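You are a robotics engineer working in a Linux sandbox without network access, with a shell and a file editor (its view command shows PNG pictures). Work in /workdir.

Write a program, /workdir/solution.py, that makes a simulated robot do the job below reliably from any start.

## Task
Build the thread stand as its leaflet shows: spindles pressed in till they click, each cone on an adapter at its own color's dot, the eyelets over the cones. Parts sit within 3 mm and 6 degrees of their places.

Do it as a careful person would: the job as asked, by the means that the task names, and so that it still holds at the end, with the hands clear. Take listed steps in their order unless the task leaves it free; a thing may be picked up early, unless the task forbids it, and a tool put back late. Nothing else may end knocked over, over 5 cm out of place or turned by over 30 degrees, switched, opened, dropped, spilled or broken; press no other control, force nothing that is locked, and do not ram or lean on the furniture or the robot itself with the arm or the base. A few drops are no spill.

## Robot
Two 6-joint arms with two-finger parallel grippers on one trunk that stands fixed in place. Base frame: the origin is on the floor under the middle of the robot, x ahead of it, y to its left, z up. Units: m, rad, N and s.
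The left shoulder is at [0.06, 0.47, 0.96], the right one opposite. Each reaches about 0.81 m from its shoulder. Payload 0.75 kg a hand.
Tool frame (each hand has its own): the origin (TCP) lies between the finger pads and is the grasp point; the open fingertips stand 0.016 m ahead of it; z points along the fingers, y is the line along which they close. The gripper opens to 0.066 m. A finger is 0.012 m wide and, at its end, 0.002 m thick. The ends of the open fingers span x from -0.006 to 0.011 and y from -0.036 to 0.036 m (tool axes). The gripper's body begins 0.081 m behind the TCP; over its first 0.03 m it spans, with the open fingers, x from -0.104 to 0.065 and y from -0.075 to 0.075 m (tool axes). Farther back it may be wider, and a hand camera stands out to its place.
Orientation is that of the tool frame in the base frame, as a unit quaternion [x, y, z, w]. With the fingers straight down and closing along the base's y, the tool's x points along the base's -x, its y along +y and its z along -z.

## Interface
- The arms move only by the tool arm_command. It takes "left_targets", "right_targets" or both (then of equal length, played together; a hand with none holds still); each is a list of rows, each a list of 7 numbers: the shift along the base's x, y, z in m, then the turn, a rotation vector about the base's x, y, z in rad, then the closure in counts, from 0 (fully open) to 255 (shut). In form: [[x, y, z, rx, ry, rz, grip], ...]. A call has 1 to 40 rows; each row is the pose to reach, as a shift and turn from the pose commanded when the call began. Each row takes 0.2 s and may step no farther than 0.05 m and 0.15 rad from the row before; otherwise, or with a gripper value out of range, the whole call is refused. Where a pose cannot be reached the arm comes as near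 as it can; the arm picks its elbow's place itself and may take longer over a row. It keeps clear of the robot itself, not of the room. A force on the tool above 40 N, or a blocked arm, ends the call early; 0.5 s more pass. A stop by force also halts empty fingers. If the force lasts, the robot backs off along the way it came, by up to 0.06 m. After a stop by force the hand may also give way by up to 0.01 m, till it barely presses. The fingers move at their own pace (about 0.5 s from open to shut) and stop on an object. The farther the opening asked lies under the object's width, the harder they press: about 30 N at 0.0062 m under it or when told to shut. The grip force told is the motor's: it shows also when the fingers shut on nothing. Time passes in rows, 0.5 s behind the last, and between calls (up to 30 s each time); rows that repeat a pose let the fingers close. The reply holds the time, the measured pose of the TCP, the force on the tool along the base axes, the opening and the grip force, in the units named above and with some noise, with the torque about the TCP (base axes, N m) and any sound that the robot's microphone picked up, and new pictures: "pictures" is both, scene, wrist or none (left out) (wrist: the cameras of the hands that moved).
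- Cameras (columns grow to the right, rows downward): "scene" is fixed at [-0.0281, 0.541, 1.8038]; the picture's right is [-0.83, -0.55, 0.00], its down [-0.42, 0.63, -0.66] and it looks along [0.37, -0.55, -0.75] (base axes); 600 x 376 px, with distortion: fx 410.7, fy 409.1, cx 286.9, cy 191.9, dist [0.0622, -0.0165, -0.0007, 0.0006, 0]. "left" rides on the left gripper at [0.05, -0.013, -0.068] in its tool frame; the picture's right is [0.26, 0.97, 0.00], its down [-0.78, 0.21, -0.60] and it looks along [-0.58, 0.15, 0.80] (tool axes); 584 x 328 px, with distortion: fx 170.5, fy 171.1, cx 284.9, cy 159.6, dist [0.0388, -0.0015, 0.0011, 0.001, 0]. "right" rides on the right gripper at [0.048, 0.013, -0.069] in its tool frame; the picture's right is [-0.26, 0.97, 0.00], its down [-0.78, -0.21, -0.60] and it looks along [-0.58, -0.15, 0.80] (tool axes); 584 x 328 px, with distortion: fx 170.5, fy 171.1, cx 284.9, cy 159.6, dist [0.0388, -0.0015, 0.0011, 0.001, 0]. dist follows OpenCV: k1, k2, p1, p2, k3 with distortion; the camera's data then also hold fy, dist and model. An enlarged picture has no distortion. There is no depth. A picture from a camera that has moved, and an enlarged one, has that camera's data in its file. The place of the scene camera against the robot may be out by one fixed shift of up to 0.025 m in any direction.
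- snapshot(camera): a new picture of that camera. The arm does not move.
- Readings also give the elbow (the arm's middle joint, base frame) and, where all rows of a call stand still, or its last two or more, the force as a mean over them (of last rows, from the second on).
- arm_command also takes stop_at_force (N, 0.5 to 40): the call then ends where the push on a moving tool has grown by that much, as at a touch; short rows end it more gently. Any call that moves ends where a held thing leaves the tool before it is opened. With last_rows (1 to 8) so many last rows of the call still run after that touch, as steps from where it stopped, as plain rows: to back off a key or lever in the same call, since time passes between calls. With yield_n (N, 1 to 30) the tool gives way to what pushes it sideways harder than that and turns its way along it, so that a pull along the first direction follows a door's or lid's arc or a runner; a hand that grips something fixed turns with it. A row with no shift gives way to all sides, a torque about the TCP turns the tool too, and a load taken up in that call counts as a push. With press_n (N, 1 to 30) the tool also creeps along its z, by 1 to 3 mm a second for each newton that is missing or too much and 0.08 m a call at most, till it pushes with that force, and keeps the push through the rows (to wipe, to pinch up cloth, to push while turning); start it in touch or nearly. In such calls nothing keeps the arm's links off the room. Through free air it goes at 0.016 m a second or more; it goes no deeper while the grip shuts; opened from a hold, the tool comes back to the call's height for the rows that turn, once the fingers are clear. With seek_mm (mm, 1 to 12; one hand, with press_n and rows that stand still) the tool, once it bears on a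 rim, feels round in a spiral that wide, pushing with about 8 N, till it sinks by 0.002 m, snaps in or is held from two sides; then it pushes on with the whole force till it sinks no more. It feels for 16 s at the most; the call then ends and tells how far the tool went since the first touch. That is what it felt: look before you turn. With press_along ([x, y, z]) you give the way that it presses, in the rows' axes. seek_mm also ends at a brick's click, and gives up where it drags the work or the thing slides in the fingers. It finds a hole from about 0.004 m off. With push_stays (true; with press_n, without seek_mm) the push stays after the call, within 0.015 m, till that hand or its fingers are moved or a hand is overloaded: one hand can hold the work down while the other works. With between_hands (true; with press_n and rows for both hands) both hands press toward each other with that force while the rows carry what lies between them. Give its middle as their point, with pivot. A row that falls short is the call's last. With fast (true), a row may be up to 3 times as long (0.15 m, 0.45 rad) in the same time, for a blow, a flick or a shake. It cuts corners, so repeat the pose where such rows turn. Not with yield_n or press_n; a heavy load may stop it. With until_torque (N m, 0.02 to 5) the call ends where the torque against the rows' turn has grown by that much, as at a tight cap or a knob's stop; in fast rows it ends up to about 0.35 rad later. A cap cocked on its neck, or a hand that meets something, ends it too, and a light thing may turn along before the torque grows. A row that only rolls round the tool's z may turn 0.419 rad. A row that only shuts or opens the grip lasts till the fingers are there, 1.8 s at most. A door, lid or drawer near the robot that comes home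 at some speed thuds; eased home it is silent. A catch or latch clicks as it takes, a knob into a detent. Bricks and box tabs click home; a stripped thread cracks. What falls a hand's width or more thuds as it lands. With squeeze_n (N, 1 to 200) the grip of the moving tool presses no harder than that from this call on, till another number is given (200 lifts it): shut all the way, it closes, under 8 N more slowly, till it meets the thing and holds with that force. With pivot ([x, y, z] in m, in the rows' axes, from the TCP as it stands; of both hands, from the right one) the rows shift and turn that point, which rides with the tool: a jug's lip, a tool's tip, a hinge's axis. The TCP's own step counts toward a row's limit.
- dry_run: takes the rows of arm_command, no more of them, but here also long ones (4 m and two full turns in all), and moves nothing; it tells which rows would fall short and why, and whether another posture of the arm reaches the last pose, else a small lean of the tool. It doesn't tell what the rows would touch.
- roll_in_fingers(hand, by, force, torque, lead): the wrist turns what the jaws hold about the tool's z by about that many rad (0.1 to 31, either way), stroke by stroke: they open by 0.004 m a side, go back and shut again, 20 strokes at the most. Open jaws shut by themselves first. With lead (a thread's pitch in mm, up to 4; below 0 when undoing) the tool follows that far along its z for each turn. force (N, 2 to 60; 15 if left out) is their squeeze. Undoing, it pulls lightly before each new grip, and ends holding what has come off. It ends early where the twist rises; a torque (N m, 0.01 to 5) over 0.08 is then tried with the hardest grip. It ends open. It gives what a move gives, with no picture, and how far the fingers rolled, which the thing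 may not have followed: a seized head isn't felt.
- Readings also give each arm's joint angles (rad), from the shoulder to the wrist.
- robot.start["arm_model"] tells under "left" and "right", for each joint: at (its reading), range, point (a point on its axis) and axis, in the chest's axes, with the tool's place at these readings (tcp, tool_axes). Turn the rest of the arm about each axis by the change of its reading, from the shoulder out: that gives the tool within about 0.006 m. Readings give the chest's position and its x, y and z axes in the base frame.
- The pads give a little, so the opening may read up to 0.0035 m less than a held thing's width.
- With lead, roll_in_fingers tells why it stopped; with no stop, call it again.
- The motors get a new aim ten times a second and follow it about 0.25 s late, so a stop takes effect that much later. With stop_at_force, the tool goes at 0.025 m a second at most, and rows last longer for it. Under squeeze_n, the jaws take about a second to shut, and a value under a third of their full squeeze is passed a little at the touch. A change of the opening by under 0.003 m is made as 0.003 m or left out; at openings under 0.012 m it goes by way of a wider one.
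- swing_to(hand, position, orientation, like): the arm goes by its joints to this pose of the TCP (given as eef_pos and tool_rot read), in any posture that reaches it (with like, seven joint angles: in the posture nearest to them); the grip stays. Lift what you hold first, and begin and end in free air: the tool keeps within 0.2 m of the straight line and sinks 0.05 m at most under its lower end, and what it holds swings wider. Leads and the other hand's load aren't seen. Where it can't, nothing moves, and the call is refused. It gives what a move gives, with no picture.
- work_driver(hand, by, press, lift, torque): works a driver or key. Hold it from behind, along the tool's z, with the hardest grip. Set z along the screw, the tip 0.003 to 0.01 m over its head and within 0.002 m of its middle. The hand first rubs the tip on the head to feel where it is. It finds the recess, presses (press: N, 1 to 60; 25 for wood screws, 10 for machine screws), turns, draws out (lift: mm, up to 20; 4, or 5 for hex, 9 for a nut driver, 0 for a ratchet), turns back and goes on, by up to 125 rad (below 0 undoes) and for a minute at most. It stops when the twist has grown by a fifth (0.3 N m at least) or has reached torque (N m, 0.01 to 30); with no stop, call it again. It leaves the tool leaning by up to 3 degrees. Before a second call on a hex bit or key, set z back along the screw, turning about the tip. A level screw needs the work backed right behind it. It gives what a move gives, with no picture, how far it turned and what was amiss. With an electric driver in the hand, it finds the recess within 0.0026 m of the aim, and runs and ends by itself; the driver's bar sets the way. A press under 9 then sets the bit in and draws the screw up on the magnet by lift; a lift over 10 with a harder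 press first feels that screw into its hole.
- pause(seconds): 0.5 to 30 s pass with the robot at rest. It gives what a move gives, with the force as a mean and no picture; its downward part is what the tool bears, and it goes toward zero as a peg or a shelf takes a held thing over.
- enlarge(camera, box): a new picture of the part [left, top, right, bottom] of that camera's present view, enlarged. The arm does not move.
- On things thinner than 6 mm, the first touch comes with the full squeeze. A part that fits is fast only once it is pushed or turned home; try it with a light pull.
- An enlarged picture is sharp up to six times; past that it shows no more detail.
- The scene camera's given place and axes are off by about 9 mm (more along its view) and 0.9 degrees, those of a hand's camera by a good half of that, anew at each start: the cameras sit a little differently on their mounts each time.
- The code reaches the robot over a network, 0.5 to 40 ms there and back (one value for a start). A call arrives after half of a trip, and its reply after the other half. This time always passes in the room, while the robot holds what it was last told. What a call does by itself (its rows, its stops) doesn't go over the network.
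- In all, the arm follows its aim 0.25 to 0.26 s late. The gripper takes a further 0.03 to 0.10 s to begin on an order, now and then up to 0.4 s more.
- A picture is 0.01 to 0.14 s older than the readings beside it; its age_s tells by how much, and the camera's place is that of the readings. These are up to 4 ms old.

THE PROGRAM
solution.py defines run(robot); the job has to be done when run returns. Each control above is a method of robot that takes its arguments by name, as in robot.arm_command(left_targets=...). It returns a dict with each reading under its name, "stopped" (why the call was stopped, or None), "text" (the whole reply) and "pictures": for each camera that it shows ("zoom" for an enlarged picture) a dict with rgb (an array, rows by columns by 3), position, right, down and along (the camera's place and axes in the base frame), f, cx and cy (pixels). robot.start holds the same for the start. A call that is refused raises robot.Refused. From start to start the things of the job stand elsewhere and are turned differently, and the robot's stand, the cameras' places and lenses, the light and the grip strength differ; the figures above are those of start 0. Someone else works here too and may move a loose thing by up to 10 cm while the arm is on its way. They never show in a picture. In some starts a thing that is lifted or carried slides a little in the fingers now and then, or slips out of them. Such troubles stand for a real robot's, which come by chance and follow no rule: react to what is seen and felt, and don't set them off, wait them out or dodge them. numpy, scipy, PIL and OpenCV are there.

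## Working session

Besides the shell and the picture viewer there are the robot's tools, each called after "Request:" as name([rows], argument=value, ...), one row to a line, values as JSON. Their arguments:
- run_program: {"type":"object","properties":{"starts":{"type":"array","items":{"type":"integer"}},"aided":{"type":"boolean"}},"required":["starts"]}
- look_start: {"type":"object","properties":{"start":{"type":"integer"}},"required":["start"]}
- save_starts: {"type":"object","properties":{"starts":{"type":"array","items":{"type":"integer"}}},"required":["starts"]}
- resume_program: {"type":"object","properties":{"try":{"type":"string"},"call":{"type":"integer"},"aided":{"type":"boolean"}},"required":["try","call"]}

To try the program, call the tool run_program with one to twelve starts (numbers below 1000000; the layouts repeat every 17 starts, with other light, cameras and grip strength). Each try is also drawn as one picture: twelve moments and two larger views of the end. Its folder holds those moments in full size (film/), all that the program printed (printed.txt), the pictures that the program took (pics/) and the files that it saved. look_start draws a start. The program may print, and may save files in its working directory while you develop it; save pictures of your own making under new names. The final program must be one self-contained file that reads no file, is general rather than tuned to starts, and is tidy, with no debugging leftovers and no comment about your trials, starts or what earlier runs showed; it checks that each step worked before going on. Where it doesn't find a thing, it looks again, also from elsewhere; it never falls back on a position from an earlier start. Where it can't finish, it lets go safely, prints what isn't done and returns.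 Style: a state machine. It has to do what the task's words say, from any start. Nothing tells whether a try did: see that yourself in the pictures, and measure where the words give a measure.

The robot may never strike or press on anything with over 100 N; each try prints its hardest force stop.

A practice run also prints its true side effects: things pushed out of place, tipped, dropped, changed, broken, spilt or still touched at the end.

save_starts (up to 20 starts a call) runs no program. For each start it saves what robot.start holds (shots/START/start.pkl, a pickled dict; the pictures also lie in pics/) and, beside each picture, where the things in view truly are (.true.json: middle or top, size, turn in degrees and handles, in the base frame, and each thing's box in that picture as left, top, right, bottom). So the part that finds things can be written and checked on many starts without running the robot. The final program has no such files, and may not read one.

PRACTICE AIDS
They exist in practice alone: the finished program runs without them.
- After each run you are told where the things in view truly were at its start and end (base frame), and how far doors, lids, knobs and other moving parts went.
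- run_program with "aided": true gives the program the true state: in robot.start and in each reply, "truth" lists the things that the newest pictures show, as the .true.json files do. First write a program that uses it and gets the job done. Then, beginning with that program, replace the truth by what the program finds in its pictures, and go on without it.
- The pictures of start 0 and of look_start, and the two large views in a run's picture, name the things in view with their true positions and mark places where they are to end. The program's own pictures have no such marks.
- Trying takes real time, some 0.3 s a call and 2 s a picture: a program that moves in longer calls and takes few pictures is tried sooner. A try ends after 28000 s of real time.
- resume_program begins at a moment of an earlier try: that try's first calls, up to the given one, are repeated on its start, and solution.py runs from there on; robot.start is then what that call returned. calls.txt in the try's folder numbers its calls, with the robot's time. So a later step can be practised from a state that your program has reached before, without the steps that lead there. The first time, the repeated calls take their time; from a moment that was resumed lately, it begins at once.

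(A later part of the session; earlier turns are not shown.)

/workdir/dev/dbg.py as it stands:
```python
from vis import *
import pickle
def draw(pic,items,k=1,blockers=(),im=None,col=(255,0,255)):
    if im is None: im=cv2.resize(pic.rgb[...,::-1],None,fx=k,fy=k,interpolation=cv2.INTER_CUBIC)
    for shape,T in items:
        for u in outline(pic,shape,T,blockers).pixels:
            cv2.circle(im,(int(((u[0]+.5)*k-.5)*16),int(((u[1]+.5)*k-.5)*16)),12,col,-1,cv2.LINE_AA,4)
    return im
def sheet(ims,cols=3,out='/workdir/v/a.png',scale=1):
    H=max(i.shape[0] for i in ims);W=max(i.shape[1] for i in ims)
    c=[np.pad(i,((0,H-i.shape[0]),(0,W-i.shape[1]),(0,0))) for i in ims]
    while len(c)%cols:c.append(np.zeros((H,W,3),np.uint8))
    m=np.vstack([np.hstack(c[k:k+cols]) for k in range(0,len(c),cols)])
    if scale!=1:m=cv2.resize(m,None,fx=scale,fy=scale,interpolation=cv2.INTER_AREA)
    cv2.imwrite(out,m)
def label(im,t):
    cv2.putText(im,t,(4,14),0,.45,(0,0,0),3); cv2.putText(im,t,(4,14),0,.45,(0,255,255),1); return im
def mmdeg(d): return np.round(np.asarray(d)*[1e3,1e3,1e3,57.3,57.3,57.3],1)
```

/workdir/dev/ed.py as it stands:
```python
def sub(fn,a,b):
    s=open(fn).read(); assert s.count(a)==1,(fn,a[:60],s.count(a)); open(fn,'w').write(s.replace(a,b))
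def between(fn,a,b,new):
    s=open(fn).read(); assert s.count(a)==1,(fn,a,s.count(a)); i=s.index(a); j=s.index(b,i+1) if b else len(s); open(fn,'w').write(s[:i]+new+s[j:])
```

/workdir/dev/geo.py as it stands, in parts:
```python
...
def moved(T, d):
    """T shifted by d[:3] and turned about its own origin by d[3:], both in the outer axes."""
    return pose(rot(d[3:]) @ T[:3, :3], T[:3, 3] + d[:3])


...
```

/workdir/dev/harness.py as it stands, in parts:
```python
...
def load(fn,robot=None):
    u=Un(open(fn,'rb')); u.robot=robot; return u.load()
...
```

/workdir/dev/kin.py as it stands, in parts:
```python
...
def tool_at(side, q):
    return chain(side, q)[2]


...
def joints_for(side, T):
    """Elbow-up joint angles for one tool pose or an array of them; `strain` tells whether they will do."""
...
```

```bash
cd /workdir/dev; cat kin.py; for r in 177 178 183; do python lg.py 026_start$r 0 600 | cut -c1-700; done
```

```text
from geo import *

# ---------------------------------------------------------------- kinematics

UPPER_ARM = np.array([0.0596, 0.0, 0.3])
FOREARM = 0.3
HAND = 0.1997
SHOULDER = {"left": np.array([0.06, 0.47, 0.96]), "right": np.array([0.06, -0.47, 0.96])}
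# The joints' ranges, drawn in to keep off a straight elbow and a straight wrist.
JOINT_LOW = np.array([-1.9, -1.3, 0.55, -2.9, 0.22, -2.9])
JOINT_HIGH = np.array([1.9, 1.12, 2.6, 2.9, 2.12, 2.9])


def turn(i, j, a):
    """Rotations by the angles a that take axis i toward axis j."""
    R = np.tile(np.eye(3), np.shape(a) + (1, 1))
    R[..., i, i] = R[..., j, j] = np.cos(a)
    R[..., j, i], R[..., i, j] = np.sin(a), -np.sin(a)
    return R


def chain(side, q):
    """A point on each joint's axis, the axes and the tool's pose at the joint angles q."""
    shoulder = SHOULDER[side]
    waist = turn(0, 1, q[0])
    upper = waist @ turn(2, 0, q[1])
    fore = upper @ turn(2, 0, q[2])
    fork = fore @ turn(0, 1, q[3])
    tool = fork @ turn(2, 0, q[4]) @ turn(0, 1, q[5])
    elbow = shoulder + upper @ UPPER_ARM
    wrist = elbow + fore[:, 2] * FOREARM
    return (np.array([shoulder, shoulder, elbow, wrist, wrist, wrist]),
            np.array([EZ, waist[:, 1], waist[:, 1], fore[:, 2], fork[:, 1], tool[:, 2]]),
            pose(tool, wrist + tool[:, 2] * HAND))


def tool_at(side, q):
    return chain(side, q)[2]


def jacobian(side, q, point):
    points, axes, _ = chain(side, q)
    return np.c_[np.cross(axes, point - points), axes].T


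def joints_for(side, T):
    """Elbow-up joint angles for one tool pose or an array of them; `strain` tells whether they will do."""
    x, y, z = np.moveaxis(T[..., :3, 3] - T[..., :3, 2] * HAND - SHOULDER[side], -1, 0)
    out, upper = np.hypot(x, y), np.linalg.norm(UPPER_ARM)
    crook = np.arctan2(UPPER_ARM[0], UPPER_ARM[2])
    bend = np.arccos(np.clip((out ** 2 + z ** 2 - upper ** 2 - FOREARM ** 2) / (2 * upper * FOREARM), -1, 1))
    lift = np.arctan2(out, z) - np.arctan2(FOREARM * np.sin(bend), upper + FOREARM * np.cos(bend))
    waist = np.arctan2(y, x)
    W = turn(2, 0, -lift - bend) @ turn(0, 1, -waist) @ T[..., :3, :3]
    return np.stack([waist, lift - crook, bend + crook, np.arctan2(W[..., 1, 2], W[..., 0, 2]),
                     np.arccos(np.clip(W[..., 2, 2], -1, 1)), np.arctan2(W[..., 2, 1], -W[..., 2, 0])], -1)


def strain(q):
    """How awkward a posture is: near zero when easy, above one near a limit, infinite beyond it."""
    room = np.minimum(q - JOINT_LOW, JOINT_HIGH - q)
    cost = (1.5 * np.maximum(1 - room / 0.35, 0) ** 2).sum(-1) + 0.1 * q[..., 3] ** 2 + 0.05 * q[..., 5] ** 2
    return np.where((room > 0).all(-1), cost, np.inf)
/workdir/runs/026_start177  | 0 CALIB
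6 SURVE xsmast xsmast
27 PICK spindle L:h2 w4/18 l90 c2.3 t102 | 36 HAND_ R:h40 w11/25 l30 c1.0 t62 xrspin !! hand_over: the spindle is not where it was
41 RECOV | 49 HAND_ R:h40 w11/25 l30 c1.0 t76 | 65 LINE_ s21.5/0.4 21.5/0.3 16.5/2.5 16.8/2.4 16.5/2.3 11.4/2.7 12.5/2.0 13.5/1.3 14.6/1.8 11.4/2.9 14.8/1.6 16.6/2.6 14.6/1.1 11.3/3.2 15.6/1.3 14.5/2.6 13.8/0.6 10.0/0.7 14.2/2.2 14.6/2.1 15.3/0.8 11.3/3.0 13.6/1.2 15.5/1.4 14.3/1.3 11.4/4.1 15.7/2.2 15.5/1.8 16.0/2.9 11.4/3.1 14.7/1.7 14.2/1.1 14.9/1.8 11.3/3.4 !! line_up: the spindle does not go on
150 RECOV xsthim | 158 SET_D !! set_down: there is no room to lay the spindle down
158 RECOV xsthim | 166 LINE_ s27.1/2.8 27.1/2.9 15.2/0.5 11.3/4.1 16.4/3.2 16.0/2.4 16.3/2.8 11.3/3.4 14.8/1.1 15.7/2.5 15.8/2.4 11.2/2.6 15.8/3.2 13.2/1.3 15.9/2.3 11.2/3.1 14.7/1.7 14.5/0.6 11.3/3.4 16.4/3.5 13.6/0.7 11.4/2.1 17.5/1.8 15.2/0.7 11.1/3.7 16.5/3.7 15.9/2.6 14.3/1.1 9.0/0.5 !! line_up: the spindle does not go on
241 RECOV xsthim | 249 SET_D !! set_down: there is no room to lay the spindle down
249 RECOV xsthim xsthim | 257 LINE_ s24.3/1.7 24.0/1.8 18.0/2.4 17.3/2.0 16.6/1.3 11.0/3.4 14.1/5.0 14.9/2.5 14.0/0.8 11.1/3.3 13.7/1.4 15.5/2.8 15.7/2.3 11.1/4.7 18.1/4.1 15.4/1.7 15.1/1.5 11.1/4.0 14.8/2.3 14.6/1.8 14.9/1.5 7.2/0.4 | 310 PRESS P10:1.0 <313 heard: snap> P15:1.5* | 316 CHECK 0.4/0.3
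317 PICK spindle L:h19 w11/25 l60 c1.7 t0 | 327 HAND_ R:h54 w11/25 l45 c1.9 t36 | 341 LINE_ xsspin s28.7/5.9 28.7/5.8 14.6/0.5 11.2/2.5 15.6/1.5 14.6/1.1 13.9/0.8 7.7/0.4 | 360 PRESS P10:0.9 P15:0.1 <364 heard: snap> P20:1.9* | 367 CHECK 0.3/0.1
368 PICK spindle L:h2 w4/18 l90 c3.2 t102 | 381 HAND_ R:h31 w11/25 l15 c0.6 t60 | 396 LINE_ s23.6/2.7 23.6/2.7 14.3/1.7 14.3/1.3 14.3/1.4 11.1/2.7 17.5/0.9 18.0/3.0 17.0/1.4 11.2/3.1 13.6/3.2 13.5/1.9 13.1/0.2 11.1/2.6 14.1/2.4 15.0/0.8 10.0/0.7 15.8/2.5 15.5/2.0 14.6/0.8 11.2/2.1 14.6/1.3 13.7/1.3 14.0/1.1 11.2/2.7 16.6/4.0 13.9/0.2 10.2/1.1 14.8/3.0 13.5/1.6 14.0/1.0 11.2/2.7 !! line_up: the spindle does not go on
477 RECOV | 486 LINE_ s28.0/1.6 28.0/1.7 13.3/0.7 14.6/1.0 15.8/1.3 11.2/5.1 15.9/4.1 15.1/1.7 14.4/1.2 4.5/0.2 | 509 PRESS P10:0.8 P15:-0.0 <513 heard: snap> P20:1.3* | 516 CHECK 0.3/0.0
517 PICK spindle L:h2 w4/14 l90 c5.7 t104 | 529 HAND_ R:h23 w11/25 l0 c0.4 t47 xrrack xrspin !! hand_over: the spindle is not where it was
534 RECOV | 543 HAND_ R:h23 w11/25 l0 c0.4 t47 xrspin !! hand_over: the spindle is not where it was
549 RECOV | 557 SET_D !! set_down: there is no room to lay the spindle down
558 RECOV | 566 HAND_ R:h23 w11/25 l0 c0.4 t47 xrspin !! hand_over: the spindle is not where it was
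571 RECOV | 579 SET_D !! set_down: there is no room to lay the spindle down
580 RECOV | 588 HAND_ R:h23 w11/25 l0 c0.4 t47 xrspin !! hand_over: the spindle is not where it was
593 RECOV
/workdir/runs/026_start178  | 0 CALIB
6 SURVE xrthim
28 PICK spindle L:h26 w11/25 l105 c0.5 t70 xlspin | 38 HAND_ R:h55 w11/25 l15 c1.8 t69 xrrack | 54 LINE_ s25.2/1.4 25.3/1.3 13.2/2.8 17.7/2.4 14.4/0.4 4.3/0.3 | 67 PRESS P10:0.3 P15:0.0 <71 heard: snap> P20:0.9* | 74 CHECK 0.2/0.1
75 PICK spindle L:h16 w11/25 l-75 c0.7 t60 | 88 HAND_ R:h50 w11/25 l30 c1.4 t38 xrrack xrspin !! hand_over: the spindle is not where it was
93 RECOV | 101 HAND_ R:h50 w11/25 l30 c1.4 t38 xrrack xrspin !! hand_over: the spindle is not where it was
107 RECOV | 114 SET_D
121 PICK spindle L:h24 w11/25 l105 c0.9 t103 | 130 HAND_ R:h45 w11/25 l0 c1.4 t55 xrrack | 144 LINE_ s23.8/3.1 23.9/3.0 14.9/2.4 16.0/2.8 14.5/2.1 11.4/2.4 15.9/1.5 15.9/1.3 14.9/2.4 11.4/3.1 14.4/2.4 15.2/1.3 15.5/0.4 11.3/2.1 14.1/1.6 15.2/1.8 15.1/1.9 11.2/2.4 15.2/2.2 13.2/1.9 15.7/1.3 5.1/0.1 | 197 PRESS P10:0.5 P15:0.0 <201 heard: snap> P20:1.0* | 204 CHECK 0.2/0.1
205 PICK spindle L:h17 w11/25 l90 c1.3 t102 | 216 HAND_ R:h40 w11/25 l15 c0.9 t35 xrrack xrspin !! hand_over: the spindle is not where it was
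221 RECOV | 229 HAND_ R:h40 w11/25 l15 c0.9 t35 xrrack | 244 LINE_ s28.4/4.7 28.4/4.7 14.8/1.5 14.6/0.3 3.5/0.3 | 255 PRESS P10:-0.1 P15:0.5 P20:-0.0 <260 heard: snap> P24:3.3* | 263 CHECK 0.3/0.1
264 PICK spindle R:h25 w11/25 l90 c1.1 t102 | 275 SET_D
281 PICK spindle R:h27 w11/25 l60 c1.4 t102 | 290 LINE_ s24.6/3.4 24.6/3.4 18.8/3.1 17.9/2.3 14.8/0.5 10.7/1.6 16.3/1.1 14.5/1.1 15.0/1.5 11.1/2.6 16.7/1.6 17.1/1.9 15.8/0.7 11.1/3.3 17.4/2.2 14.8/0.4 10.8/1.2 16.2/0.9 15.2/1.6 16.5/1.6 11.1/2.3 15.5/1.2 15.6/1.0 15.5/0.9 11.2/1.9 17.0/0.8 15.8/0.6 11.1/2.4 14.9/0.6 10.8/1.3 !! line_up: the spindle does not go on
367 RECOV | 375 SET_D
381 PICK spindle R:h19 w11/25 l60 c1.7 t103 | 390 LINE_ s27.4/4.5 27.4/4.5 14.9/2.4 17.5/1.1 15.7/1.6 10.6/1.4 16.2/1.5 15.3/0.4 11.2/3.0 17.2/1.0 16.3/1.3 16.4/0.9 11.2/3.3 17.4/2.1 15.6/0.7 11.1/2.8 16.7/0.8 15.2/0.6 11.1/3.0 14.7/1.3 15.7/0.8 11.2/3.2 16.8/1.4 14.6/1.2 16.4/1.4 11.1/3.7 15.0/0.7 15.5/1.3 14.5/0.5 11.1/2.7 !! line_up: the spindle does not go on
467 RECOV | 475 SET_D
481 PICK spindle R:h19 w11/25 l60 c1.7 t103 | 491 LINE_ s27.5/2.2 27.5/2.2 14.5/0.9 15.7/1.7 14.4/0.6 11.1/2.7 18.2/1.8 15.2/1.5 16.5/1.6 11.2/2.9 14.8/1.7 15.9/1.5 15.4/1.3 11.1/2.8 15.6/1.7 16.8/2.2 15.1/1.3 11.1/2.2 18.0/1.7 16.8/1.6 17.9/2.3 11.1/3.9 18.0/1.8 16.2/0.8 11.0/1.5 15.9/0.8 16.5/1.2 16.3/1.6 9.8/0.7 17.0/0.6 10.2/0.8 !! line_up: the spindle does not go on
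570 RECOV | 578 SET_D xrspin
584 PICK spindle R:h19 w11/25 l60 c1.7 t102 | 593 LINE_ s25.7/4.5 25.8/4.5 17.9/2.7 17.1/2.8 14.7/0.4 6.0/0.3
/workdir/runs/026_start183  | 0 CALIB
6 SURVE xsthim
27 PICK spindle R:h24 w11/25 l45 c0.8 t0 | 36 LINE_ s27.8/1.5 28.0/1.3 13.7/2.8 14.8/2.4 15.6/2.2 11.2/5.4 17.6/3.8 15.2/2.7 15.0/2.6 11.2/4.0 15.8/1.8 15.5/2.4 14.3/0.7 11.3/3.2 14.2/1.1 15.1/0.9 11.2/4.1 13.7/1.8 16.9/2.7 14.8/0.2 11.2/3.9 14.9/3.3 15.0/3.9 15.2/0.9 11.2/3.4 15.4/0.5 10.1/0.8 16.6/2.3 15.4/0.9 8.6/0.3 !! line_up: the spindle does not go on
113 RECOV xsthim | 122 LINE_ s25.7/1.2 25.6/1.3 14.9/0.6 11.2/4.2 14.7/1.1 14.5/2.6 13.5/1.1 11.2/4.0 15.6/1.9 16.1/1.9 15.7/1.9 11.2/2.9 15.9/2.0 17.3/3.5 16.5/2.7 11.2/3.1 16.6/2.3 14.9/0.9 15.5/1.5 11.3/3.2 16.4/2.2 14.4/2.1 16.2/2.2 11.2/3.5 13.7/1.3 13.7/0.6 10.8/1.7 15.8/2.9 15.5/1.9 13.7/1.1 11.3/2.6 !! line_up: the spindle does not go on
201 RECOV xsthim | 209 SET_D !! set_down: there is no room to lay the spindle down
209 RECOV xsthim | 217 LINE_ s27.3/1.3 27.7/1.4 16.6/1.1 15.7/1.7 15.2/0.6 11.2/3.2 13.1/0.8 12.4/1.0 16.3/0.7 11.2/3.6 18.0/3.1 15.9/1.9 17.3/2.8 11.2/2.2 16.0/2.4 15.2/1.2 14.4/0.3 11.3/2.9 15.0/0.9 13.5/0.9 11.3/3.9 16.8/0.3 11.2/2.8 12.8/1.0 15.0/1.4 15.0/0.6 11.3/4.2 16.9/1.7 16.6/2.3 15.7/2.4 11.3/3.7 !! line_up: the spindle does not go on
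296 RECOV xsthim | 304 SET_D !! set_down: there is no room to lay the spindle down
304 RECOV xsthim | 312 LINE_ s30.9/2.0 xrbase 30.9/2.1 14.1/2.6 xrbase 15.9/1.5 12.9/1.1 6.7/0.7 | 325 PRESS P10:1.3 P15:-1.1 <329 heard: snap> P20:1.9* | 332 CHECK 0.2/0.1
333 PICK spindle L:h24 w11/25 l105 c0.9 t102 | 344 HAND_ R:h50 w11/25 l0 c1.4 t58 xrrack xrspin xrspin xrrack xrspin xrrack | 359 LINE_ xrbase s25.3/2.1 26.2/2.7 15.1/2.0 14.0/0.5 4.8/0.3 | 370 PRESS P10:0.6 <373 heard: snap> P15:1.6* | 376 CHECK 0.5/0.0
377 PICK spindle L:h2 w4/14 l90 c4.3 t70 | 388 HAND_ R:h31 w11/25 l-15 c0.6 t58 xrrack xrspin | 405 LINE_ xrspin xrspin s23.3/5.1 xrbase 23.3/5.1 xrbase 14.2/1.1 xrbase 14.1/0.7 xrbase 5.6/0.5 | 417 PRESS P10:1.0 <420 heard: snap> P15:1.1* | 423 CHECK xrbase -0.1/0.0 s0.3/0.0
425 PICK spindle | 425 MAKE_ !! make_room: no spindle is within sight and reach
425 RECOV
426 SURVE xsthim xrbase
448 PICK spindle L:h2 w4/12 l90 c4.2 t102 | 459 HAND_ R:h31 w11/25 l-15 c0.6 t58 xrmast | 473 LINE_ s29.9/6.0 29.9/5.9 11.6/3.0 12.2/1.6 12.3/0.4 3.6/0.2 | 486 PRESS P10:1.0 P15:0.4 <490 heard: snap> P20:1.0* | 493 CHECK 0.5/0.0
494 PICK adapter R:h19 w22/36 l15 c1.2 t0 | 503 LINE_ xrbase s76.6/3.0 76.3/3.0 61.3/1.8 64.4/1.8 64.5/1.8 55.5/0.8 | 516 PRESS P4:0.4 0.0/0.3 | 522 CHECK 0.1/0.3
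523 PICK adapter R:h19 w22/36 l0 c1.1 t0 | 532 LINE_ s74.1/1.2 xrbase 74.2/0.3 61.8/0.8 62.5/0.2 xrbase 55.1/0.7 | 543 PRESS P4:-0.0 0.0/3.0 | 549 CHECK 0.2/0.2
550 PICK adapter R:h19 w22/36 l0 c1.1 t0 | 559 LINE_ s73.4/1.2 xrbase 73.4/1.2 xrbase 64.3/3.0 xrbase 62.8/1.4 62.3/2.4 xrbase 55.2/0.5 | 572 PRESS P4:-0.0 -0.2/0.6 | 578 CHECK xrbase 0.1/0.3 s0.0/0.3
580 PICK adapter R:h19 w22/36 l0 c1.1 t0 xrbar | 589 LINE_ s74.6/2.5 74.5/2.4 64.4/1.9 62.6/2.7 62.9/0.2 53.8/0.2
```

```bash
cd /workdir/dev; cat > v1.py <<'E'
from harness import *
def moves(run,side='right'):
    mv,st=pickle.load(open(glob.glob(f'/workdir/runs/{run}*')[0]+'/moves.pkl','rb'))
    B=load(glob.glob(glob.glob(f'/workdir/runs/{run}*')[0]+'/st/0000*')[0]); a=B.bench.arms[side=='right']
    T=tool_at(side,a.aim); q=a.joints; out=[]
    for n,s,rows,ja,pos,qt,stop,press,t in mv:
        if s!=side: continue
        aims=joints_for(side,np.array([moved(T,r[:6]) for r in rows])); T=moved(T,rows[-1][:6])
        q1=np.delete(ja,2)*JOINT_SIGNS[side]; out.append((n,q,aims,q1,stop,t)); q=q1
    return out
if __name__=='__main__':
    lo,hi=int(sys.argv[2]),int(sys.argv[3]); M=[m for m in moves(sys.argv[1]) if lo<=m[0]<=hi]
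    q0=np.median([m[3] for m in M],0); a0=np.median([m[2][-1]-m[3] for m in M],0); print(q0,a0*1e3)
    np.set_printoptions(precision=1,formatter={'float':lambda x:f'{x:6.1f}'})
    for n,q,aims,q1,stop,t in M:
        k=-2 if len(aims)>1 else -1
        print(n,len(aims),'dq',(q1-q)*1e3,' peak aim-q1',(aims[k]-a0-q1)*1e3,' end aim-q1',(aims[-1]-a0-q1)*1e3)
E
python v1.py 026_start170 42 114
```

```text
[ 0.89  0.43  1.64 -1.31  0.87  1.78] [  0.64 -21.33  -9.45  -5.78   0.7   -1.11]
42 6 dq [  -9.0   14.0    9.0  -35.0  -31.0   33.0]  peak aim-q1 [  -4.5   11.0   15.0  -10.9   -1.4   18.2]  end aim-q1 [  -2.1   -0.3    6.2   -6.8    0.1   13.8]
44 4 dq [   0.0    0.0    9.0  -17.0    7.0   27.0]  peak aim-q1 [  -0.5  -12.5   13.4    0.1   -3.9    3.5]  end aim-q1 [  -2.8   -1.1    4.2    4.4   -5.4   -1.4]
46 4 dq [   0.0    0.0    3.0   12.0   -9.0   -4.0]  peak aim-q1 [  -2.0  -13.5   10.4    4.2   -1.2  -10.5]  end aim-q1 [  -4.1   -1.8    1.1    0.1   -0.1   -5.6]
48 6 dq [   0.0    7.0    6.0  -26.0   -3.0   21.0]  peak aim-q1 [  -3.0   19.1   15.0   -0.5   -4.3   10.7]  end aim-q1 [  -5.1    7.2    5.8    3.7   -3.3    3.7]
50 1 dq [  -2.0    0.0   -2.0    5.0    0.0   -9.0]  peak aim-q1 [  -3.7    0.3   -0.6   -2.4   -4.4    1.6]  end aim-q1 [  -3.7    0.3   -0.6   -2.4   -4.4    1.6]
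51 6 dq [   0.0  -14.0   -4.0   18.0    7.0  -26.0]  peak aim-q1 [  -3.0  -11.3  -12.6    4.5   -1.9  -10.0]  end aim-q1 [  -3.0    0.6   -3.3    0.3   -2.8   -2.9]
52 4 dq [   0.0    7.0    9.0  -20.0    1.0   28.0]  peak aim-q1 [   1.7   11.7    5.8   -4.0   -0.8    5.1]  end aim-q1 [  -0.4   -0.0   -4.9    0.2   -1.7   -2.1]
54 4 dq [   0.0    0.0    0.0    0.0    0.0    4.0]  peak aim-q1 [   3.3  -12.4   -6.2   -3.7   -1.6    2.5]  end aim-q1 [   1.1   -0.7   -6.1    0.4   -2.5   -4.6]
56 4 dq [   0.0   -3.0    0.0   -1.0   -5.0    1.0]  peak aim-q1 [   4.7  -10.1    4.2   -3.2    2.1    0.7]  end aim-q1 [   2.5    1.8   -5.6    0.9    2.1   -6.2]
58 7 dq [   4.0   12.0    4.0  -27.0    0.0   30.0]  peak aim-q1 [   2.3   19.0   11.4   -2.8   -4.5    8.3]  end aim-q1 [  -0.0    7.4    1.7    1.3   -4.5    1.5]
60 1 dq [   0.0    0.0   -2.0    0.0   -5.0   -2.0]  peak aim-q1 [  -1.8    2.2   -9.0    3.8   -0.3   -9.8]  end aim-q1 [  -1.8    2.2   -9.0    3.8   -0.3   -9.8]
61 6 dq [   0.0   -9.0  -16.0   16.0    5.0  -31.0]  peak aim-q1 [   1.0  -14.6   -7.4    7.0   -1.1   -8.3]  end aim-q1 [   1.0   -3.0    2.5    2.9   -1.9   -1.4]
62 5 dq [   0.0    0.0   12.0   12.0    0.0    2.0]  peak aim-q1 [   0.2   -2.3    9.0    1.0    3.7    5.3]  end aim-q1 [   0.2   -2.3    0.1   -3.2    2.7   -1.4]
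64 4 dq [   0.0   -2.0    2.0   -5.0    5.0    3.0]  peak aim-q1 [   2.6  -11.7    7.0   -6.2    2.1    5.0]  end aim-q1 [   0.3    0.1   -1.8   -2.2    1.2   -1.6]
66 7 dq [   0.0   14.0    2.0  -30.0    2.0   30.0]  peak aim-q1 [   2.4   15.6   16.5   -1.4   -8.0   12.1]  end aim-q1 [   0.1    3.9    7.8    2.8   -7.0    5.3]
68 1 dq [   0.0    0.0    0.0   -1.0   -2.0   -2.0]  peak aim-q1 [  -1.1    1.4   -6.5    2.3    0.7   -5.8]  end aim-q1 [  -1.1    1.4   -6.5    2.3    0.7   -5.8]
69 6 dq [   0.0  -15.0   -9.0   21.0    2.0  -37.0]  peak aim-q1 [   0.5  -10.1   -9.7    0.1    4.8    0.6]  end aim-q1 [   0.5    1.6   -0.9   -4.2    3.8    7.3]
70 5 dq [   0.0    5.0    7.0    3.0    2.0   14.0]  peak aim-q1 [   0.2   10.7    6.6    4.5    0.2    6.6]  end aim-q1 [   0.1   -0.9   -2.2    0.4    0.1    0.5]
72 4 dq [   0.0    0.0    0.0    5.0   -2.0    0.0]  peak aim-q1 [   2.0  -13.7    6.4   -4.0    1.4    6.5]  end aim-q1 [  -0.3   -2.3   -2.1   -4.0    1.4    0.7]
74 7 dq [   2.0    9.0    7.0  -33.0    0.0   33.0]  peak aim-q1 [  -0.4   16.4   11.2    0.7   -6.2    9.9]  end aim-q1 [  -2.7    4.9    2.6    4.9   -5.2    4.0]
76 1 dq [   0.0    0.0    0.0    2.0   -2.0   -1.0]  peak aim-q1 [  -2.9    0.0   -7.3   -0.7    1.8   -4.2]  end aim-q1 [  -2.9    0.0   -7.3   -0.7    1.8   -4.2]
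77 6 dq [   0.0  -13.0  -14.0   21.0    7.0  -30.0]  peak aim-q1 [  -0.1  -12.1   -5.5   -0.2    1.9   -2.0]  end aim-q1 [  -0.1   -0.6    3.2   -4.4    1.0    3.8]
78 5 dq [   0.0    4.0   18.0  -28.0    0.0   38.0]  peak aim-q1 [   3.2   12.1    5.9   -5.5    2.2    5.4]  end aim-q1 [   0.9    0.5   -2.3   -1.3    2.2   -0.3]
80 4 dq [   1.0    0.0    0.0   -3.0    6.0    0.0]  peak aim-q1 [   3.9    1.0    6.0   -6.4   -1.2    9.2]  end aim-q1 [   1.6    1.0   -1.8   -2.4   -2.2    3.7]
82 4 dq [   0.0    0.0    1.0    0.0  -11.0    4.0]  peak aim-q1 [   3.8    1.1    3.7    2.7    4.3    5.8]  end aim-q1 [   1.5    1.1   -4.0   -1.2    5.2    0.3]
84 7 dq [   2.0   14.0    2.0  -32.0    5.0   38.0]  peak aim-q1 [   1.9   15.7   12.0    4.6   -2.8    3.0]  end aim-q1 [  -0.4    3.9    4.3    8.6   -3.4   -2.5]
86 1 dq [   0.0    0.0   -2.0    2.0    0.0   -3.0]  peak aim-q1 [  -0.8    1.4   -6.3   -2.5   -0.8   -2.5]  end aim-q1 [  -0.8    1.4   -6.3   -2.5   -0.8   -2.5]
87 6 dq [   0.0  -11.0  -15.0   16.0    6.0  -25.0]  peak aim-q1 [   1.3  -13.7   -4.0    4.0    1.0   -6.9]  end aim-q1 [   1.3   -2.0    3.8   -0.1    0.4   -1.4]
88 5 dq [   0.0   -3.0   15.0   12.0   -7.0   -8.0]  peak aim-q1 [  -2.0  -12.0    6.6    3.0    2.1   -7.6]  end aim-q1 [   0.3   -0.0   -0.5   -1.1    2.7   -2.0]
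90 4 dq [   0.0    0.0    0.0    3.0    0.0   -4.0]  peak aim-q1 [   1.7  -11.6    5.6   -2.8    4.4    6.8]  end aim-q1 [  -0.7    0.3   -1.3   -2.8    3.8    1.1]
92 7 dq [   0.0   12.0    6.0  -31.0    1.0   33.0]  peak aim-q1 [  -1.3   18.0   10.0    0.6   -2.8   11.1]  end aim-q1 [  -1.3    6.1    3.1    4.7   -2.1    5.2]
94 1 dq [   0.0    0.0    0.0    0.0    0.0    0.0]  peak aim-q1 [  -2.2    1.9   -5.6    1.1    0.5   -6.5]  end aim-q1 [  -2.2    1.9   -5.6    1.1    0.5   -6.5]
95 6 dq [   0.0  -12.0   -9.0   16.0    7.0  -24.0]  peak aim-q1 [   0.0  -13.1   -6.8    5.1    0.6  -10.0]  end aim-q1 [   0.0   -1.3    0.1    0.9   -0.1   -4.0]
96 5 dq [   7.0   14.0    7.0  -42.0   18.0   56.0]  peak aim-q1 [   3.3    8.6   10.8   -7.4    2.4    9.6]  end aim-q1 [   1.1   -3.3    3.9   -3.1    1.7    3.6]
98 4 dq [   0.0    0.0    3.0   -6.0    3.0   10.0]  peak aim-q1 [   4.8  -15.6   11.8   -9.4    1.2   11.5]  end aim-q1 [   2.5   -4.1    4.9   -4.9    0.5    5.3]
100 4 dq [   0.0    0.0    2.0  -10.0    2.0    6.0]  peak aim-q1 [   5.4  -16.7   11.1   -1.4   -1.2    7.5]  end aim-q1 [   3.1   -4.9    4.0    3.1   -1.9    1.2]
102 7 dq [   2.0    9.0    7.0  -23.0   -3.0   34.0]  peak aim-q1 [   4.3   14.7   14.8    3.9   -5.3    6.9]  end aim-q1 [   1.9    2.8    7.6    8.3   -4.5    0.5]
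104 1 dq [   0.0    0.0    0.0    0.0   -4.0   -1.0]  peak aim-q1 [  -0.6   -2.7   -1.4    1.0    0.2   -1.6]  end aim-q1 [  -0.6   -2.7   -1.4    1.0    0.2   -1.6]
105 6 dq [   0.0  -13.0   -7.0   18.0    4.0  -23.0]  peak aim-q1 [   2.3  -16.2   -4.6    3.1   -0.8   -8.6]  end aim-q1 [   2.3   -4.3    2.7   -1.4   -1.5   -2.1]
106 4 dq [   0.0    0.0    0.0   14.0   -2.0  -19.0]  peak aim-q1 [   2.4   10.0    3.7    0.5    1.7   -1.3]  end aim-q1 [   2.4   -1.9    3.6   -3.9    1.7    5.3]
108 4 dq [   0.0    0.0    2.0   -2.0    0.0    3.0]  peak aim-q1 [   4.4   -0.5    8.8   -8.9    2.9   12.0]  end aim-q1 [   2.1   -0.5    1.6   -4.6    2.2    5.6]
110 4 dq [   0.0    0.0    0.0    0.0    0.0    0.0]  peak aim-q1 [   4.0   -0.6    7.0   -7.4    4.5   10.4]  end aim-q1 [   1.6   -0.5   -0.1   -2.9    3.8    3.7]
112 7 dq [   2.0   11.0    7.0  -28.0    3.0   37.0]  peak aim-q1 [   1.7   18.6    9.5   -1.7   -0.6    9.4]  end aim-q1 [  -0.6    6.4    2.4    2.8   -1.3    2.7]
114 1 dq [   0.0    0.0    0.0    0.0    0.0    0.0]  peak aim-q1 [  -1.3   -0.8   -4.3   -2.9   -1.2   -2.2]  end aim-q1 [  -1.3   -0.8   -4.3   -2.9   -1.2   -2.2]
```

```bash
cd /workdir/dev; cat > x1.py <<'E'
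from harness import *
def run(robot):
    np.set_printoptions(formatter={'float':lambda x:f'{x:6.1f}'})
    r0=robot.start; q0=np.delete(r0['right_joint angles'],2); p0=np.array(r0['right_eef_pos']); rec=[]
    def go(rows,tag=None,**k):
        r=robot.arm_command(right_targets=[[*map(float,x),255] for x in rows],pictures='none',**k)
        if tag: print(tag,(np.delete(r['right_joint angles'],2)-q0)*1e3,(np.array(r['right_eef_pos'])-p0)*1e3)
        return r
    for k in range(5): go([np.zeros(6)],'still')
    for k in range(6):
        go([np.r_[0,0,z,0,0,0] for z in (.01,.02,.02)]); go([np.r_[0,0,z,0,0,0] for z in (-.005,-.01,-.015,-.02,-.02)],'updown')
    for k in range(6):
        go([np.r_[0,0,z,0,0,0] for z in (.01,.02,.02,.015,.01,.005,0,0)],'onecall')
    T=tool_at('right',q0); h=np.array([1,1,1,-1,1,1])*np.array([.012,.03,.03,.03,.02,.03])
    for k in range(6):
        go([gap(tool_at('right',q0-h*s),T) for s in (.5,1,1,.7,.4,.2,0,0)],'joint')
    for k in range(6):
        go([gap(tool_at('right',q0-h*s),T) for s in (.5,1,1,.7,.4,.2,0,0,0,0,0,0,0,0)],'jointlong')
    for k in range(5): go([np.zeros(6)],'still')
E
cat > /workdir/solution.py <<'E'
import sys; sys.path.insert(0,'/workdir/dev')
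from x1 import run
E
```

```text
(no output)
```

Request:
resume_program(try="026_start170", call=37, aided=true)

```text
start 170: the program ran to its end; ended at 141 s after 40 calls; force stops 0; side effects: threads spindle3 is still touched; picture: runs/027_start170/film.png
truly, at the start (base frame, m): thread stand base middle [0.54, -0.229, 0.928], turned -80.0 degrees; cone adapter middle [0.544, -0.033, 0.922], turned -39.0 degrees; red thread cone middle [0.484, -0.613, 0.95], turned 161.0 degrees; cone adapter middle [0.424, -0.166, 0.922], turned 99.0 degrees; yellow thread cone middle [0.495, -0.42, 0.95], turned -93.0 degrees; cone adapter middle [0.429, -0.25, 0.922], turned 44.0 degrees; green thread cone middle [0.424, -0.451, 0.95], turned 1.0 degrees; cone adapter middle [0.395, -0.323, 0.922], turned -99.0 degrees; blue thread cone middle [0.491, -0.503, 0.95], turned -83.0 degrees; flat mast middle [0.414, -0.01, 0.994], turned -104.0 degrees; thread guide bar middle [0.594, -0.57, 0.917], turned -92.0 degrees; cone spindle middle [0.481, 0.269, 0.922], turned 104.0 degrees; cone spindle middle [0.511, 0.154, 0.922], turned -130.0 degrees; cone spindle middle [0.441, 0.099, 0.963], turned -104.0 degrees; cone spindle middle [0.427, 0.042, 0.963], turned -104.0 degrees; spindle rack middle [0.442, 0.104, 0.923], turned -104.0 degrees
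truly, at the end (base frame, m): thread stand base middle [0.54, -0.229, 0.928], turned -80.0 degrees; cone adapter middle [0.544, -0.033, 0.922], turned -39.0 degrees; red thread cone middle [0.484, -0.613, 0.95], turned 161.0 degrees; cone adapter middle [0.424, -0.166, 0.922], turned 99.0 degrees; yellow thread cone middle [0.495, -0.42, 0.95], turned -93.0 degrees; cone adapter middle [0.429, -0.25, 0.922], turned 44.0 degrees; green thread cone middle [0.424, -0.451, 0.95], turned 1.0 degrees; cone adapter middle [0.395, -0.323, 0.922], turned -99.0 degrees; blue thread cone middle [0.491, -0.503, 0.95], turned -83.0 degrees; flat mast middle [0.414, -0.01, 0.994], turned -104.0 degrees; thread guide bar middle [0.594, -0.57, 0.917], turned -92.0 degrees; cone spindle middle [0.481, 0.269, 0.922], turned 104.0 degrees; cone spindle middle [0.511, 0.154, 0.922], turned -130.0 degrees; cone spindle middle [0.441, 0.099, 0.963], turned -104.0 degrees; cone spindle middle [0.508, -0.132, 0.988], turned -110.0 degrees; thimble middle [0.59, -0.02, 0.92], turned 90.0 degrees
0.0    2.0    2.0   -1.0] [  -0.1    0.0    0.1]
still [   0.0    0.0   -1.0    2.0    2.0   -1.0] [   0.0    0.1    0.2]
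still [   0.0    0.0   -1.0    2.0    2.0   -1.0] [   0.0    0.2    0.4]
still [   0.0    0.0   -1.0    2.0    2.0   -1.0] [   0.2    0.3    0.9]
still [   0.0    0.0   -1.0    2.0    2.0   -1.0] [   0.3    0.4    1.0]
updown [   0.0   -7.0  -20.0    7.0    6.0  -12.0] [   2.3    2.8    9.8]
updown [   0.0   -9.0  -17.0    7.0    6.0  -14.0] [   1.5    1.9    9.2]
updown [   0.0   -9.0  -19.0    7.0    6.0  -14.0] [   2.1    2.8   10.1]
updown [   0.0   -7.0  -17.0    7.0    6.0  -12.0] [   1.7    2.3    9.1]
updown [   0.0   -7.0  -22.0    9.0    7.0  -14.0] [   2.3    2.8   10.4]
updown [   0.0   -9.0  -19.0    9.0    6.0  -15.0] [   1.9    2.8   10.5]
onecall [   0.0   -9.0  -20.0    9.0    6.0  -15.0] [   2.1    3.0   10.5]
onecall [   0.0   -9.0  -19.0    7.0    6.0  -12.0] [   1.8    2.6   10.0]
onecall [   0.0   -9.0  -19.0    9.0    6.0  -15.0] [   1.9    2.9   10.5]
onecall [   0.0   -9.0  -19.0    7.0    6.0  -12.0] [   1.8    2.7    9.9]
onecall [   0.0   -9.0  -17.0    5.0    4.0  -10.0] [   1.7    2.5    9.4]
onecall [   0.0   -9.0  -17.0    7.0    6.0  -12.0] [   1.7    2.6    9.8]
joint [  -5.0   -9.0  -19.0    5.0    2.0   -8.0] [   3.7    1.0   10.6]
joint [  -4.0  -12.0  -10.0    0.0   -1.0   -1.0] [   2.6    0.4    9.4]
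joint [  -4.0   -9.0  -19.0    7.0   -1.0   -8.0] [   3.2    2.0   10.5]
joint [  -5.0  -10.0  -14.0    0.0   -3.0   -1.0] [   3.7    0.8    9.9]
joint [  -4.0   -9.0  -17.0    2.0    2.0   -3.0] [   3.6    0.9    9.9]
joint [  -5.0  -12.0   -8.0   -5.0   -5.0    0.0] [   3.4    0.3    9.7]
jointlong [  -5.0   -9.0  -15.0    5.0   -3.0   -8.0] [   3.5    1.4    9.4]
jointlong [  -5.0  -10.0  -10.0   -5.0   -5.0   -1.0] [   3.4    0.8   10.1]
jointlong [  -4.0  -10.0  -12.0    2.0    0.0   -5.0] [   2.8    0.7    9.2]
jointlong [  -4.0  -10.0  -14.0    2.0    0.0    0.0] [   2.8    0.8   10.0]
jointlong [  -4.0  -10.0  -10.0   -7.0   -1.0    2.0] [   3.0    1.0    9.8]
jointlong [  -4.0  -10.0  -14.0    0.0   -3.0   -3.0] [   3.3    1.5   10.4]
still [  -4.0  -10.0  -14.0    0.0   -3.0   -3.0] [   3.2    1.4   10.2]
still [  -4.0  -10.0  -14.0    0.0   -3.0   -3.0] [   3.1    1.4   10.0]
still [  -4.0  -10.0  -12.0    0.0   -3.0   -3.0] [   3.0    1.5   10.0]
still [  -4.0  -10.0  -12.0    0.0   -3.0   -3.0] [   2.9    1.5    9.8]
still [  -4.0  -10.0  -12.0    0.0   -3.0   -3.0] [   2.8    1.5    9.6]
```

```bash
cd /workdir/dev; cat > x1.py <<'E'
from harness import *
def run(robot):
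    np.set_printoptions(formatter={'float':lambda x:f'{x:5.1f}'})
    r0=robot.start; q0=np.delete(r0['right_joint angles'],2); p0=np.array(r0['right_eef_pos']); f=open('x.txt','w')
    R0=Rotation.from_quat(r0['right_tool_rot'])
    def go(rows,tag=None,**k):
        r=robot.arm_command(right_targets=[[*map(float,x),255] for x in rows],pictures='none',**k)
        if tag: print(tag,(np.delete(r['right_joint angles'],2)-q0)*1e3,(np.array(r['right_eef_pos'])-p0)*1e3,(Rotation.from_quat(r['right_tool_rot'])*R0.inv()).as_rotvec()*1e3,file=f,flush=True)
        return r
    print(r0['right_joint angles'],r0['right_eef_pos'],r0['right_tool_rot'],file=f)
    go([np.r_[0,0,z,0,0,0] for z in (.01,.02,.03)],'up')
    T=tool_at('right',q0); e=np.eye(6)
    for k in range(12): go([gap(tool_at('right',q0+.003*e[5]),T)]*2,f'roll {3*k+3}')
    for k in range(12): go([gap(tool_at('right',q0+.002*e[4]),T)]*2,f'j5 {2*k+2}')
    for k in range(12): go([gap(tool_at('right',q0+.001*e[0]),T)]*2,f'j1 {k+1}')
    for k in range(16): go([np.r_[0,0,.0004,0,0,0]]*2,f'z {.4*k+.4:.1f}')
E
```

```text
(no output)
```

Request:
resume_program(try="026_start170", call=37, aided=true)

```text
start 170: the program ran to its end; ended at 122 s after 53 calls; force stops 0; side effects: threads spindle3 is still touched; picture: runs/028_start170/film.png
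truly, at the start (base frame, m): thread stand base middle [0.54, -0.229, 0.928], turned -80.0 degrees; cone adapter middle [0.544, -0.033, 0.922], turned -39.0 degrees; red thread cone middle [0.484, -0.613, 0.95], turned 161.0 degrees; cone adapter middle [0.424, -0.166, 0.922], turned 99.0 degrees; yellow thread cone middle [0.495, -0.42, 0.95], turned -93.0 degrees; cone adapter middle [0.429, -0.25, 0.922], turned 44.0 degrees; green thread cone middle [0.424, -0.451, 0.95], turned 1.0 degrees; cone adapter middle [0.395, -0.323, 0.922], turned -99.0 degrees; blue thread cone middle [0.491, -0.503, 0.95], turned -83.0 degrees; flat mast middle [0.414, -0.01, 0.994], turned -104.0 degrees; thread guide bar middle [0.594, -0.57, 0.917], turned -92.0 degrees; cone spindle middle [0.481, 0.269, 0.922], turned 104.0 degrees; cone spindle middle [0.511, 0.154, 0.922], turned -130.0 degrees; cone spindle middle [0.441, 0.099, 0.963], turned -104.0 degrees; cone spindle middle [0.427, 0.042, 0.963], turned -104.0 degrees; spindle rack middle [0.442, 0.104, 0.923], turned -104.0 degrees
truly, at the end (base frame, m): thread stand base middle [0.54, -0.229, 0.928], turned -80.0 degrees; cone adapter middle [0.544, -0.033, 0.922], turned -39.0 degrees; red thread cone middle [0.484, -0.613, 0.95], turned 161.0 degrees; cone adapter middle [0.424, -0.166, 0.922], turned 99.0 degrees; yellow thread cone middle [0.495, -0.42, 0.95], turned -93.0 degrees; cone adapter middle [0.429, -0.25, 0.922], turned 44.0 degrees; green thread cone middle [0.424, -0.451, 0.95], turned 1.0 degrees; cone adapter middle [0.395, -0.323, 0.922], turned -99.0 degrees; blue thread cone middle [0.491, -0.503, 0.95], turned -83.0 degrees; flat mast middle [0.414, -0.01, 0.994], turned -104.0 degrees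; thread guide bar middle [0.594, -0.57, 0.917], turned -92.0 degrees; cone spindle middle [0.481, 0.269, 0.922], turned 104.0 degrees; cone spindle middle [0.511, 0.154, 0.922], turned -130.0 degrees; cone spindle middle [0.441, 0.099, 0.963], turned -104.0 degrees; cone spindle middle [0.504, -0.132, 1.012], turned -112.0 degrees; thimble middle [0.59, -0.02, 0.92], turned 90.0 degrees
```

```bash
cat /workdir/runs/028_start170/x.txt
```

```text
[0.899, 0.41, 0.0, 1.607, -1.201, 0.895, 1.663] [0.5055, -0.1435, 0.9773] [0.028, 0.873, -0.046, 0.486]
up [  0.0 -19.0 -54.0  63.0  35.0 -101.0] [  1.6   1.9  22.0] [-12.3   8.6   1.8]
roll 3 [  0.0 -19.0 -55.0  63.0  35.0 -103.0] [  1.6   2.0  22.3] [-11.3   8.5   0.1]
roll 6 [  0.0 -19.0 -55.0  63.0  35.0 -97.0] [  1.8   2.0  22.8] [ -7.6   8.3  -2.5]
roll 9 [  0.0 -21.0 -55.0  63.0  35.0 -96.0] [  2.0   2.1  23.9] [ -5.0   6.4  -3.1]
roll 12 [  0.0 -23.0 -55.0  61.0  35.0 -94.0] [  1.8   2.3  25.1] [ -2.4   3.5  -3.9]
roll 15 [  0.0 -24.0 -55.0  61.0  35.0 -94.0] [  1.8   2.3  25.2] [ -1.7   1.8  -1.1]
roll 18 [  0.0 -24.0 -55.0  61.0  34.0 -92.0] [  1.8   2.6  25.4] [  1.0   1.7  -1.8]
roll 21 [  0.0 -24.0 -55.0  61.0  34.0 -92.0] [  1.8   2.6  25.6] [  0.3   1.6  -4.6]
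roll 24 [  0.0 -24.0 -55.0  63.0  37.0 -87.0] [  1.8   2.0  25.9] [  4.9   1.3  -8.8]
roll 27 [  0.0 -26.0 -55.0  63.0  37.0 -85.0] [  1.8   2.1  26.2] [  6.7   3.0  -7.9]
roll 30 [  0.0 -26.0 -55.0  63.0  34.0 -82.0] [  1.7   2.4  26.3] [ 12.1   2.7  -9.5]
roll 33 [  0.0 -26.0 -55.0  63.0  34.0 -82.0] [  1.7   2.4  26.5] [ 11.2   2.8  -7.7]
roll 36 [  0.0 -26.0 -57.0  63.0  37.0 -71.0] [  1.7   2.0  26.7] [ 19.5   0.5 -14.4]
j5 2 [  0.0 -26.0 -57.0  63.0  37.0 -68.0] [  1.8   2.1  26.9] [ 21.4   0.3 -17.9]
j5 4 [  0.0 -26.0 -57.0  61.0  37.0 -68.0] [  1.8   2.1  27.1] [ 21.3  -2.4 -17.9]
j5 6 [  0.0 -26.0 -55.0  61.0  37.0 -68.0] [  1.8   2.1  27.2] [ 23.0  -2.5 -16.9]
j5 8 [  0.0 -28.0 -55.0  61.0  35.0 -68.0] [  1.7   2.1  27.3] [ 23.0  -2.5 -16.9]
j5 10 [  0.0 -28.0 -55.0  60.0  46.0 -66.0] [  1.7   0.3  27.7] [ 18.0  -2.5 -24.3]
j5 12 [  0.0 -28.0 -55.0  60.0  46.0 -66.0] [  1.7   0.3  27.9] [ 18.0  -2.5 -24.3]
j5 14 [  0.0 -28.0 -57.0  60.0  46.0 -66.0] [  1.7   0.4  28.1] [ 19.7  -2.5 -23.3]
j5 16 [  0.0 -28.0 -57.0  60.0  46.0 -66.0] [  1.7   0.3  28.2] [ 19.7  -2.5 -23.3]
j5 18 [  0.0 -28.0 -57.0  60.0  46.0 -66.0] [  1.4   0.1  28.2] [ 18.9  -3.5 -26.1]
j5 20 [  0.0 -28.0 -57.0  56.0  54.0 -63.0] [  1.8  -1.5  29.2] [ 15.3  -9.7 -32.3]
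j5 22 [  0.0 -30.0 -57.0  56.0  54.0 -63.0] [  1.8  -1.5  29.4] [ 16.3  -9.8 -34.0]
j5 24 [  0.0 -30.0 -57.0  56.0  54.0 -63.0] [  1.8  -1.5  29.5] [ 16.3  -9.8 -34.0]
j1 1 [  0.0 -30.0 -57.0  56.0  54.0 -63.0] [  1.8  -1.5  29.6] [ 16.3  -9.8 -34.0]
j1 2 [  0.0 -30.0 -57.0  54.0  54.0 -63.0] [  1.8  -1.6  29.7] [ 16.3  -9.8 -34.0]
j1 3 [  0.0 -30.0 -57.0  54.0  54.0 -63.0] [  1.7  -1.7  30.0] [ 16.3  -9.8 -34.0]
j1 4 [  0.0 -30.0 -57.0  54.0  58.0 -63.0] [  1.6  -2.2  30.1] [ 15.6  -8.1 -36.8]
j1 5 [  2.0 -30.0 -57.0  54.0  60.0 -63.0] [  1.4  -2.2  30.3] [ 14.6  -8.0 -35.1]
j1 6 [  2.0 -30.0 -57.0  56.0  60.0 -63.0] [  1.3  -2.1  30.4] [ 14.6  -8.0 -35.1]
j1 7 [  3.0 -30.0 -57.0  56.0  60.0 -63.0] [  0.7  -1.5  30.2] [ 14.6  -8.0 -35.1]
j1 8 [  3.0 -31.0 -57.0  56.0  60.0 -63.0] [  0.7  -1.4  30.3] [ 14.6  -8.0 -35.1]
j1 9 [  5.0 -31.0 -57.0  58.0  61.0 -63.0] [  0.2  -1.0  30.5] [ 14.6  -8.0 -35.1]
j1 10 [  5.0 -31.0 -57.0  58.0  61.0 -63.0] [  0.2  -1.0  30.9] [ 14.6  -8.0 -35.1]
j1 11 [  5.0 -31.0 -59.0  58.0  61.0 -63.0] [ -0.3  -0.5  31.0] [ 14.6  -8.0 -35.1]
j1 12 [  5.0 -31.0 -59.0  58.0  63.0 -63.0] [ -0.2  -0.4  31.1] [ 14.6  -8.0 -35.1]
z 0.4 [  7.0 -31.0 -59.0  58.0  65.0 -64.0] [ -0.7  -0.1  31.3] [ 14.6  -8.0 -35.1]
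z 0.8 [  7.0 -31.0 -59.0  58.0  65.0 -64.0] [ -0.7   0.0  31.4] [ 14.5  -9.8 -35.0]
z 1.2 [  9.0 -31.0 -59.0  60.0  67.0 -64.0] [ -1.3   0.1  31.4] [ 13.8  -8.1 -37.8]
z 1.6 [  9.0 -31.0 -61.0  60.0  67.0 -64.0] [ -1.3   0.2  31.7] [ 14.6  -8.0 -35.1]
z 2.0 [  9.0 -31.0 -61.0  60.0  67.0 -66.0] [ -1.3   0.3  31.9] [ 14.6  -8.0 -35.1]
z 2.4 [  9.0 -31.0 -61.0  60.0  67.0 -66.0] [ -1.2   0.4  31.8] [ 14.6  -8.0 -35.1]
z 2.8 [  9.0 -31.0 -62.0  63.0  67.0 -70.0] [ -1.4   0.5  31.8] [ 13.6  -7.9 -33.3]
z 3.2 [  9.0 -31.0 -62.0  63.0  67.0 -70.0] [ -1.3   0.6  32.0] [ 12.8  -8.0 -36.1]
z 3.6 [  9.0 -31.0 -62.0  65.0  68.0 -75.0] [ -1.5   0.4  32.1] [ 12.0  -5.2 -34.3]
z 4.0 [  9.0 -31.0 -64.0  65.0  70.0 -75.0] [ -1.5   0.5  32.5] [ 12.0  -5.2 -34.3]
z 4.4 [ 10.0 -31.0 -64.0  65.0  70.0 -75.0] [ -1.5   0.6  32.8] [ 11.9  -7.9 -34.3]
z 4.8 [ 10.0 -33.0 -64.0  67.0  70.0 -76.0] [ -1.6   0.5  32.9] [ 12.0  -5.2 -34.3]
z 5.2 [ 10.0 -33.0 -66.0  67.0  70.0 -76.0] [ -1.7   0.9  33.2] [ 12.6  -7.9 -31.6]
z 5.6 [ 10.0 -33.0 -66.0  67.0  70.0 -78.0] [ -1.7   0.9  33.4] [ 12.0  -5.2 -34.3]
z 6.0 [ 10.0 -33.0 -66.0  68.0  72.0 -78.0] [ -1.7   0.9  33.6] [ 12.0  -5.2 -34.3]
z 6.4 [ 10.0 -33.0 -68.0  68.0  68.0 -82.0] [ -1.6   1.6  33.9] [ 11.8  -5.0 -29.9]
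```

```bash
cd /workdir/dev; python - <<'E'
from ed import *
between('x1.py',"    for k in range(12): go([gap(tool_at('right',q0+.003",None,'''    def J(d): return gap(tool_at('right',q0+d),T)
    h=np.array([1,1,1,-1,1,1])*np.array([.012,.03,.03,.03,.02,.03]); Z=np.zeros(6)
    for k in range(6): go([J(-h*s) for s in (.5,1,1,0,0)],'bigstep')
    for w in (.03,.06):
        for k in range(6): go([J(-h*s) for s in (.5,1,1,.7,.4,.2)]+[J(-w*e[5]),Z,Z],f'wiggle{w}')
    for k in range(10): go([J(.002*e[4]-.05*e[5]),J(.002*e[4]),J(.002*e[4])],f'j5 {2*k+2}')
    for k in range(10): go([J(.002*e[3]-.05*e[5]),J(.002*e[3]),J(.002*e[3])],f'j4 {2*k+2}')
''')
E
```

```text
(no output)
```

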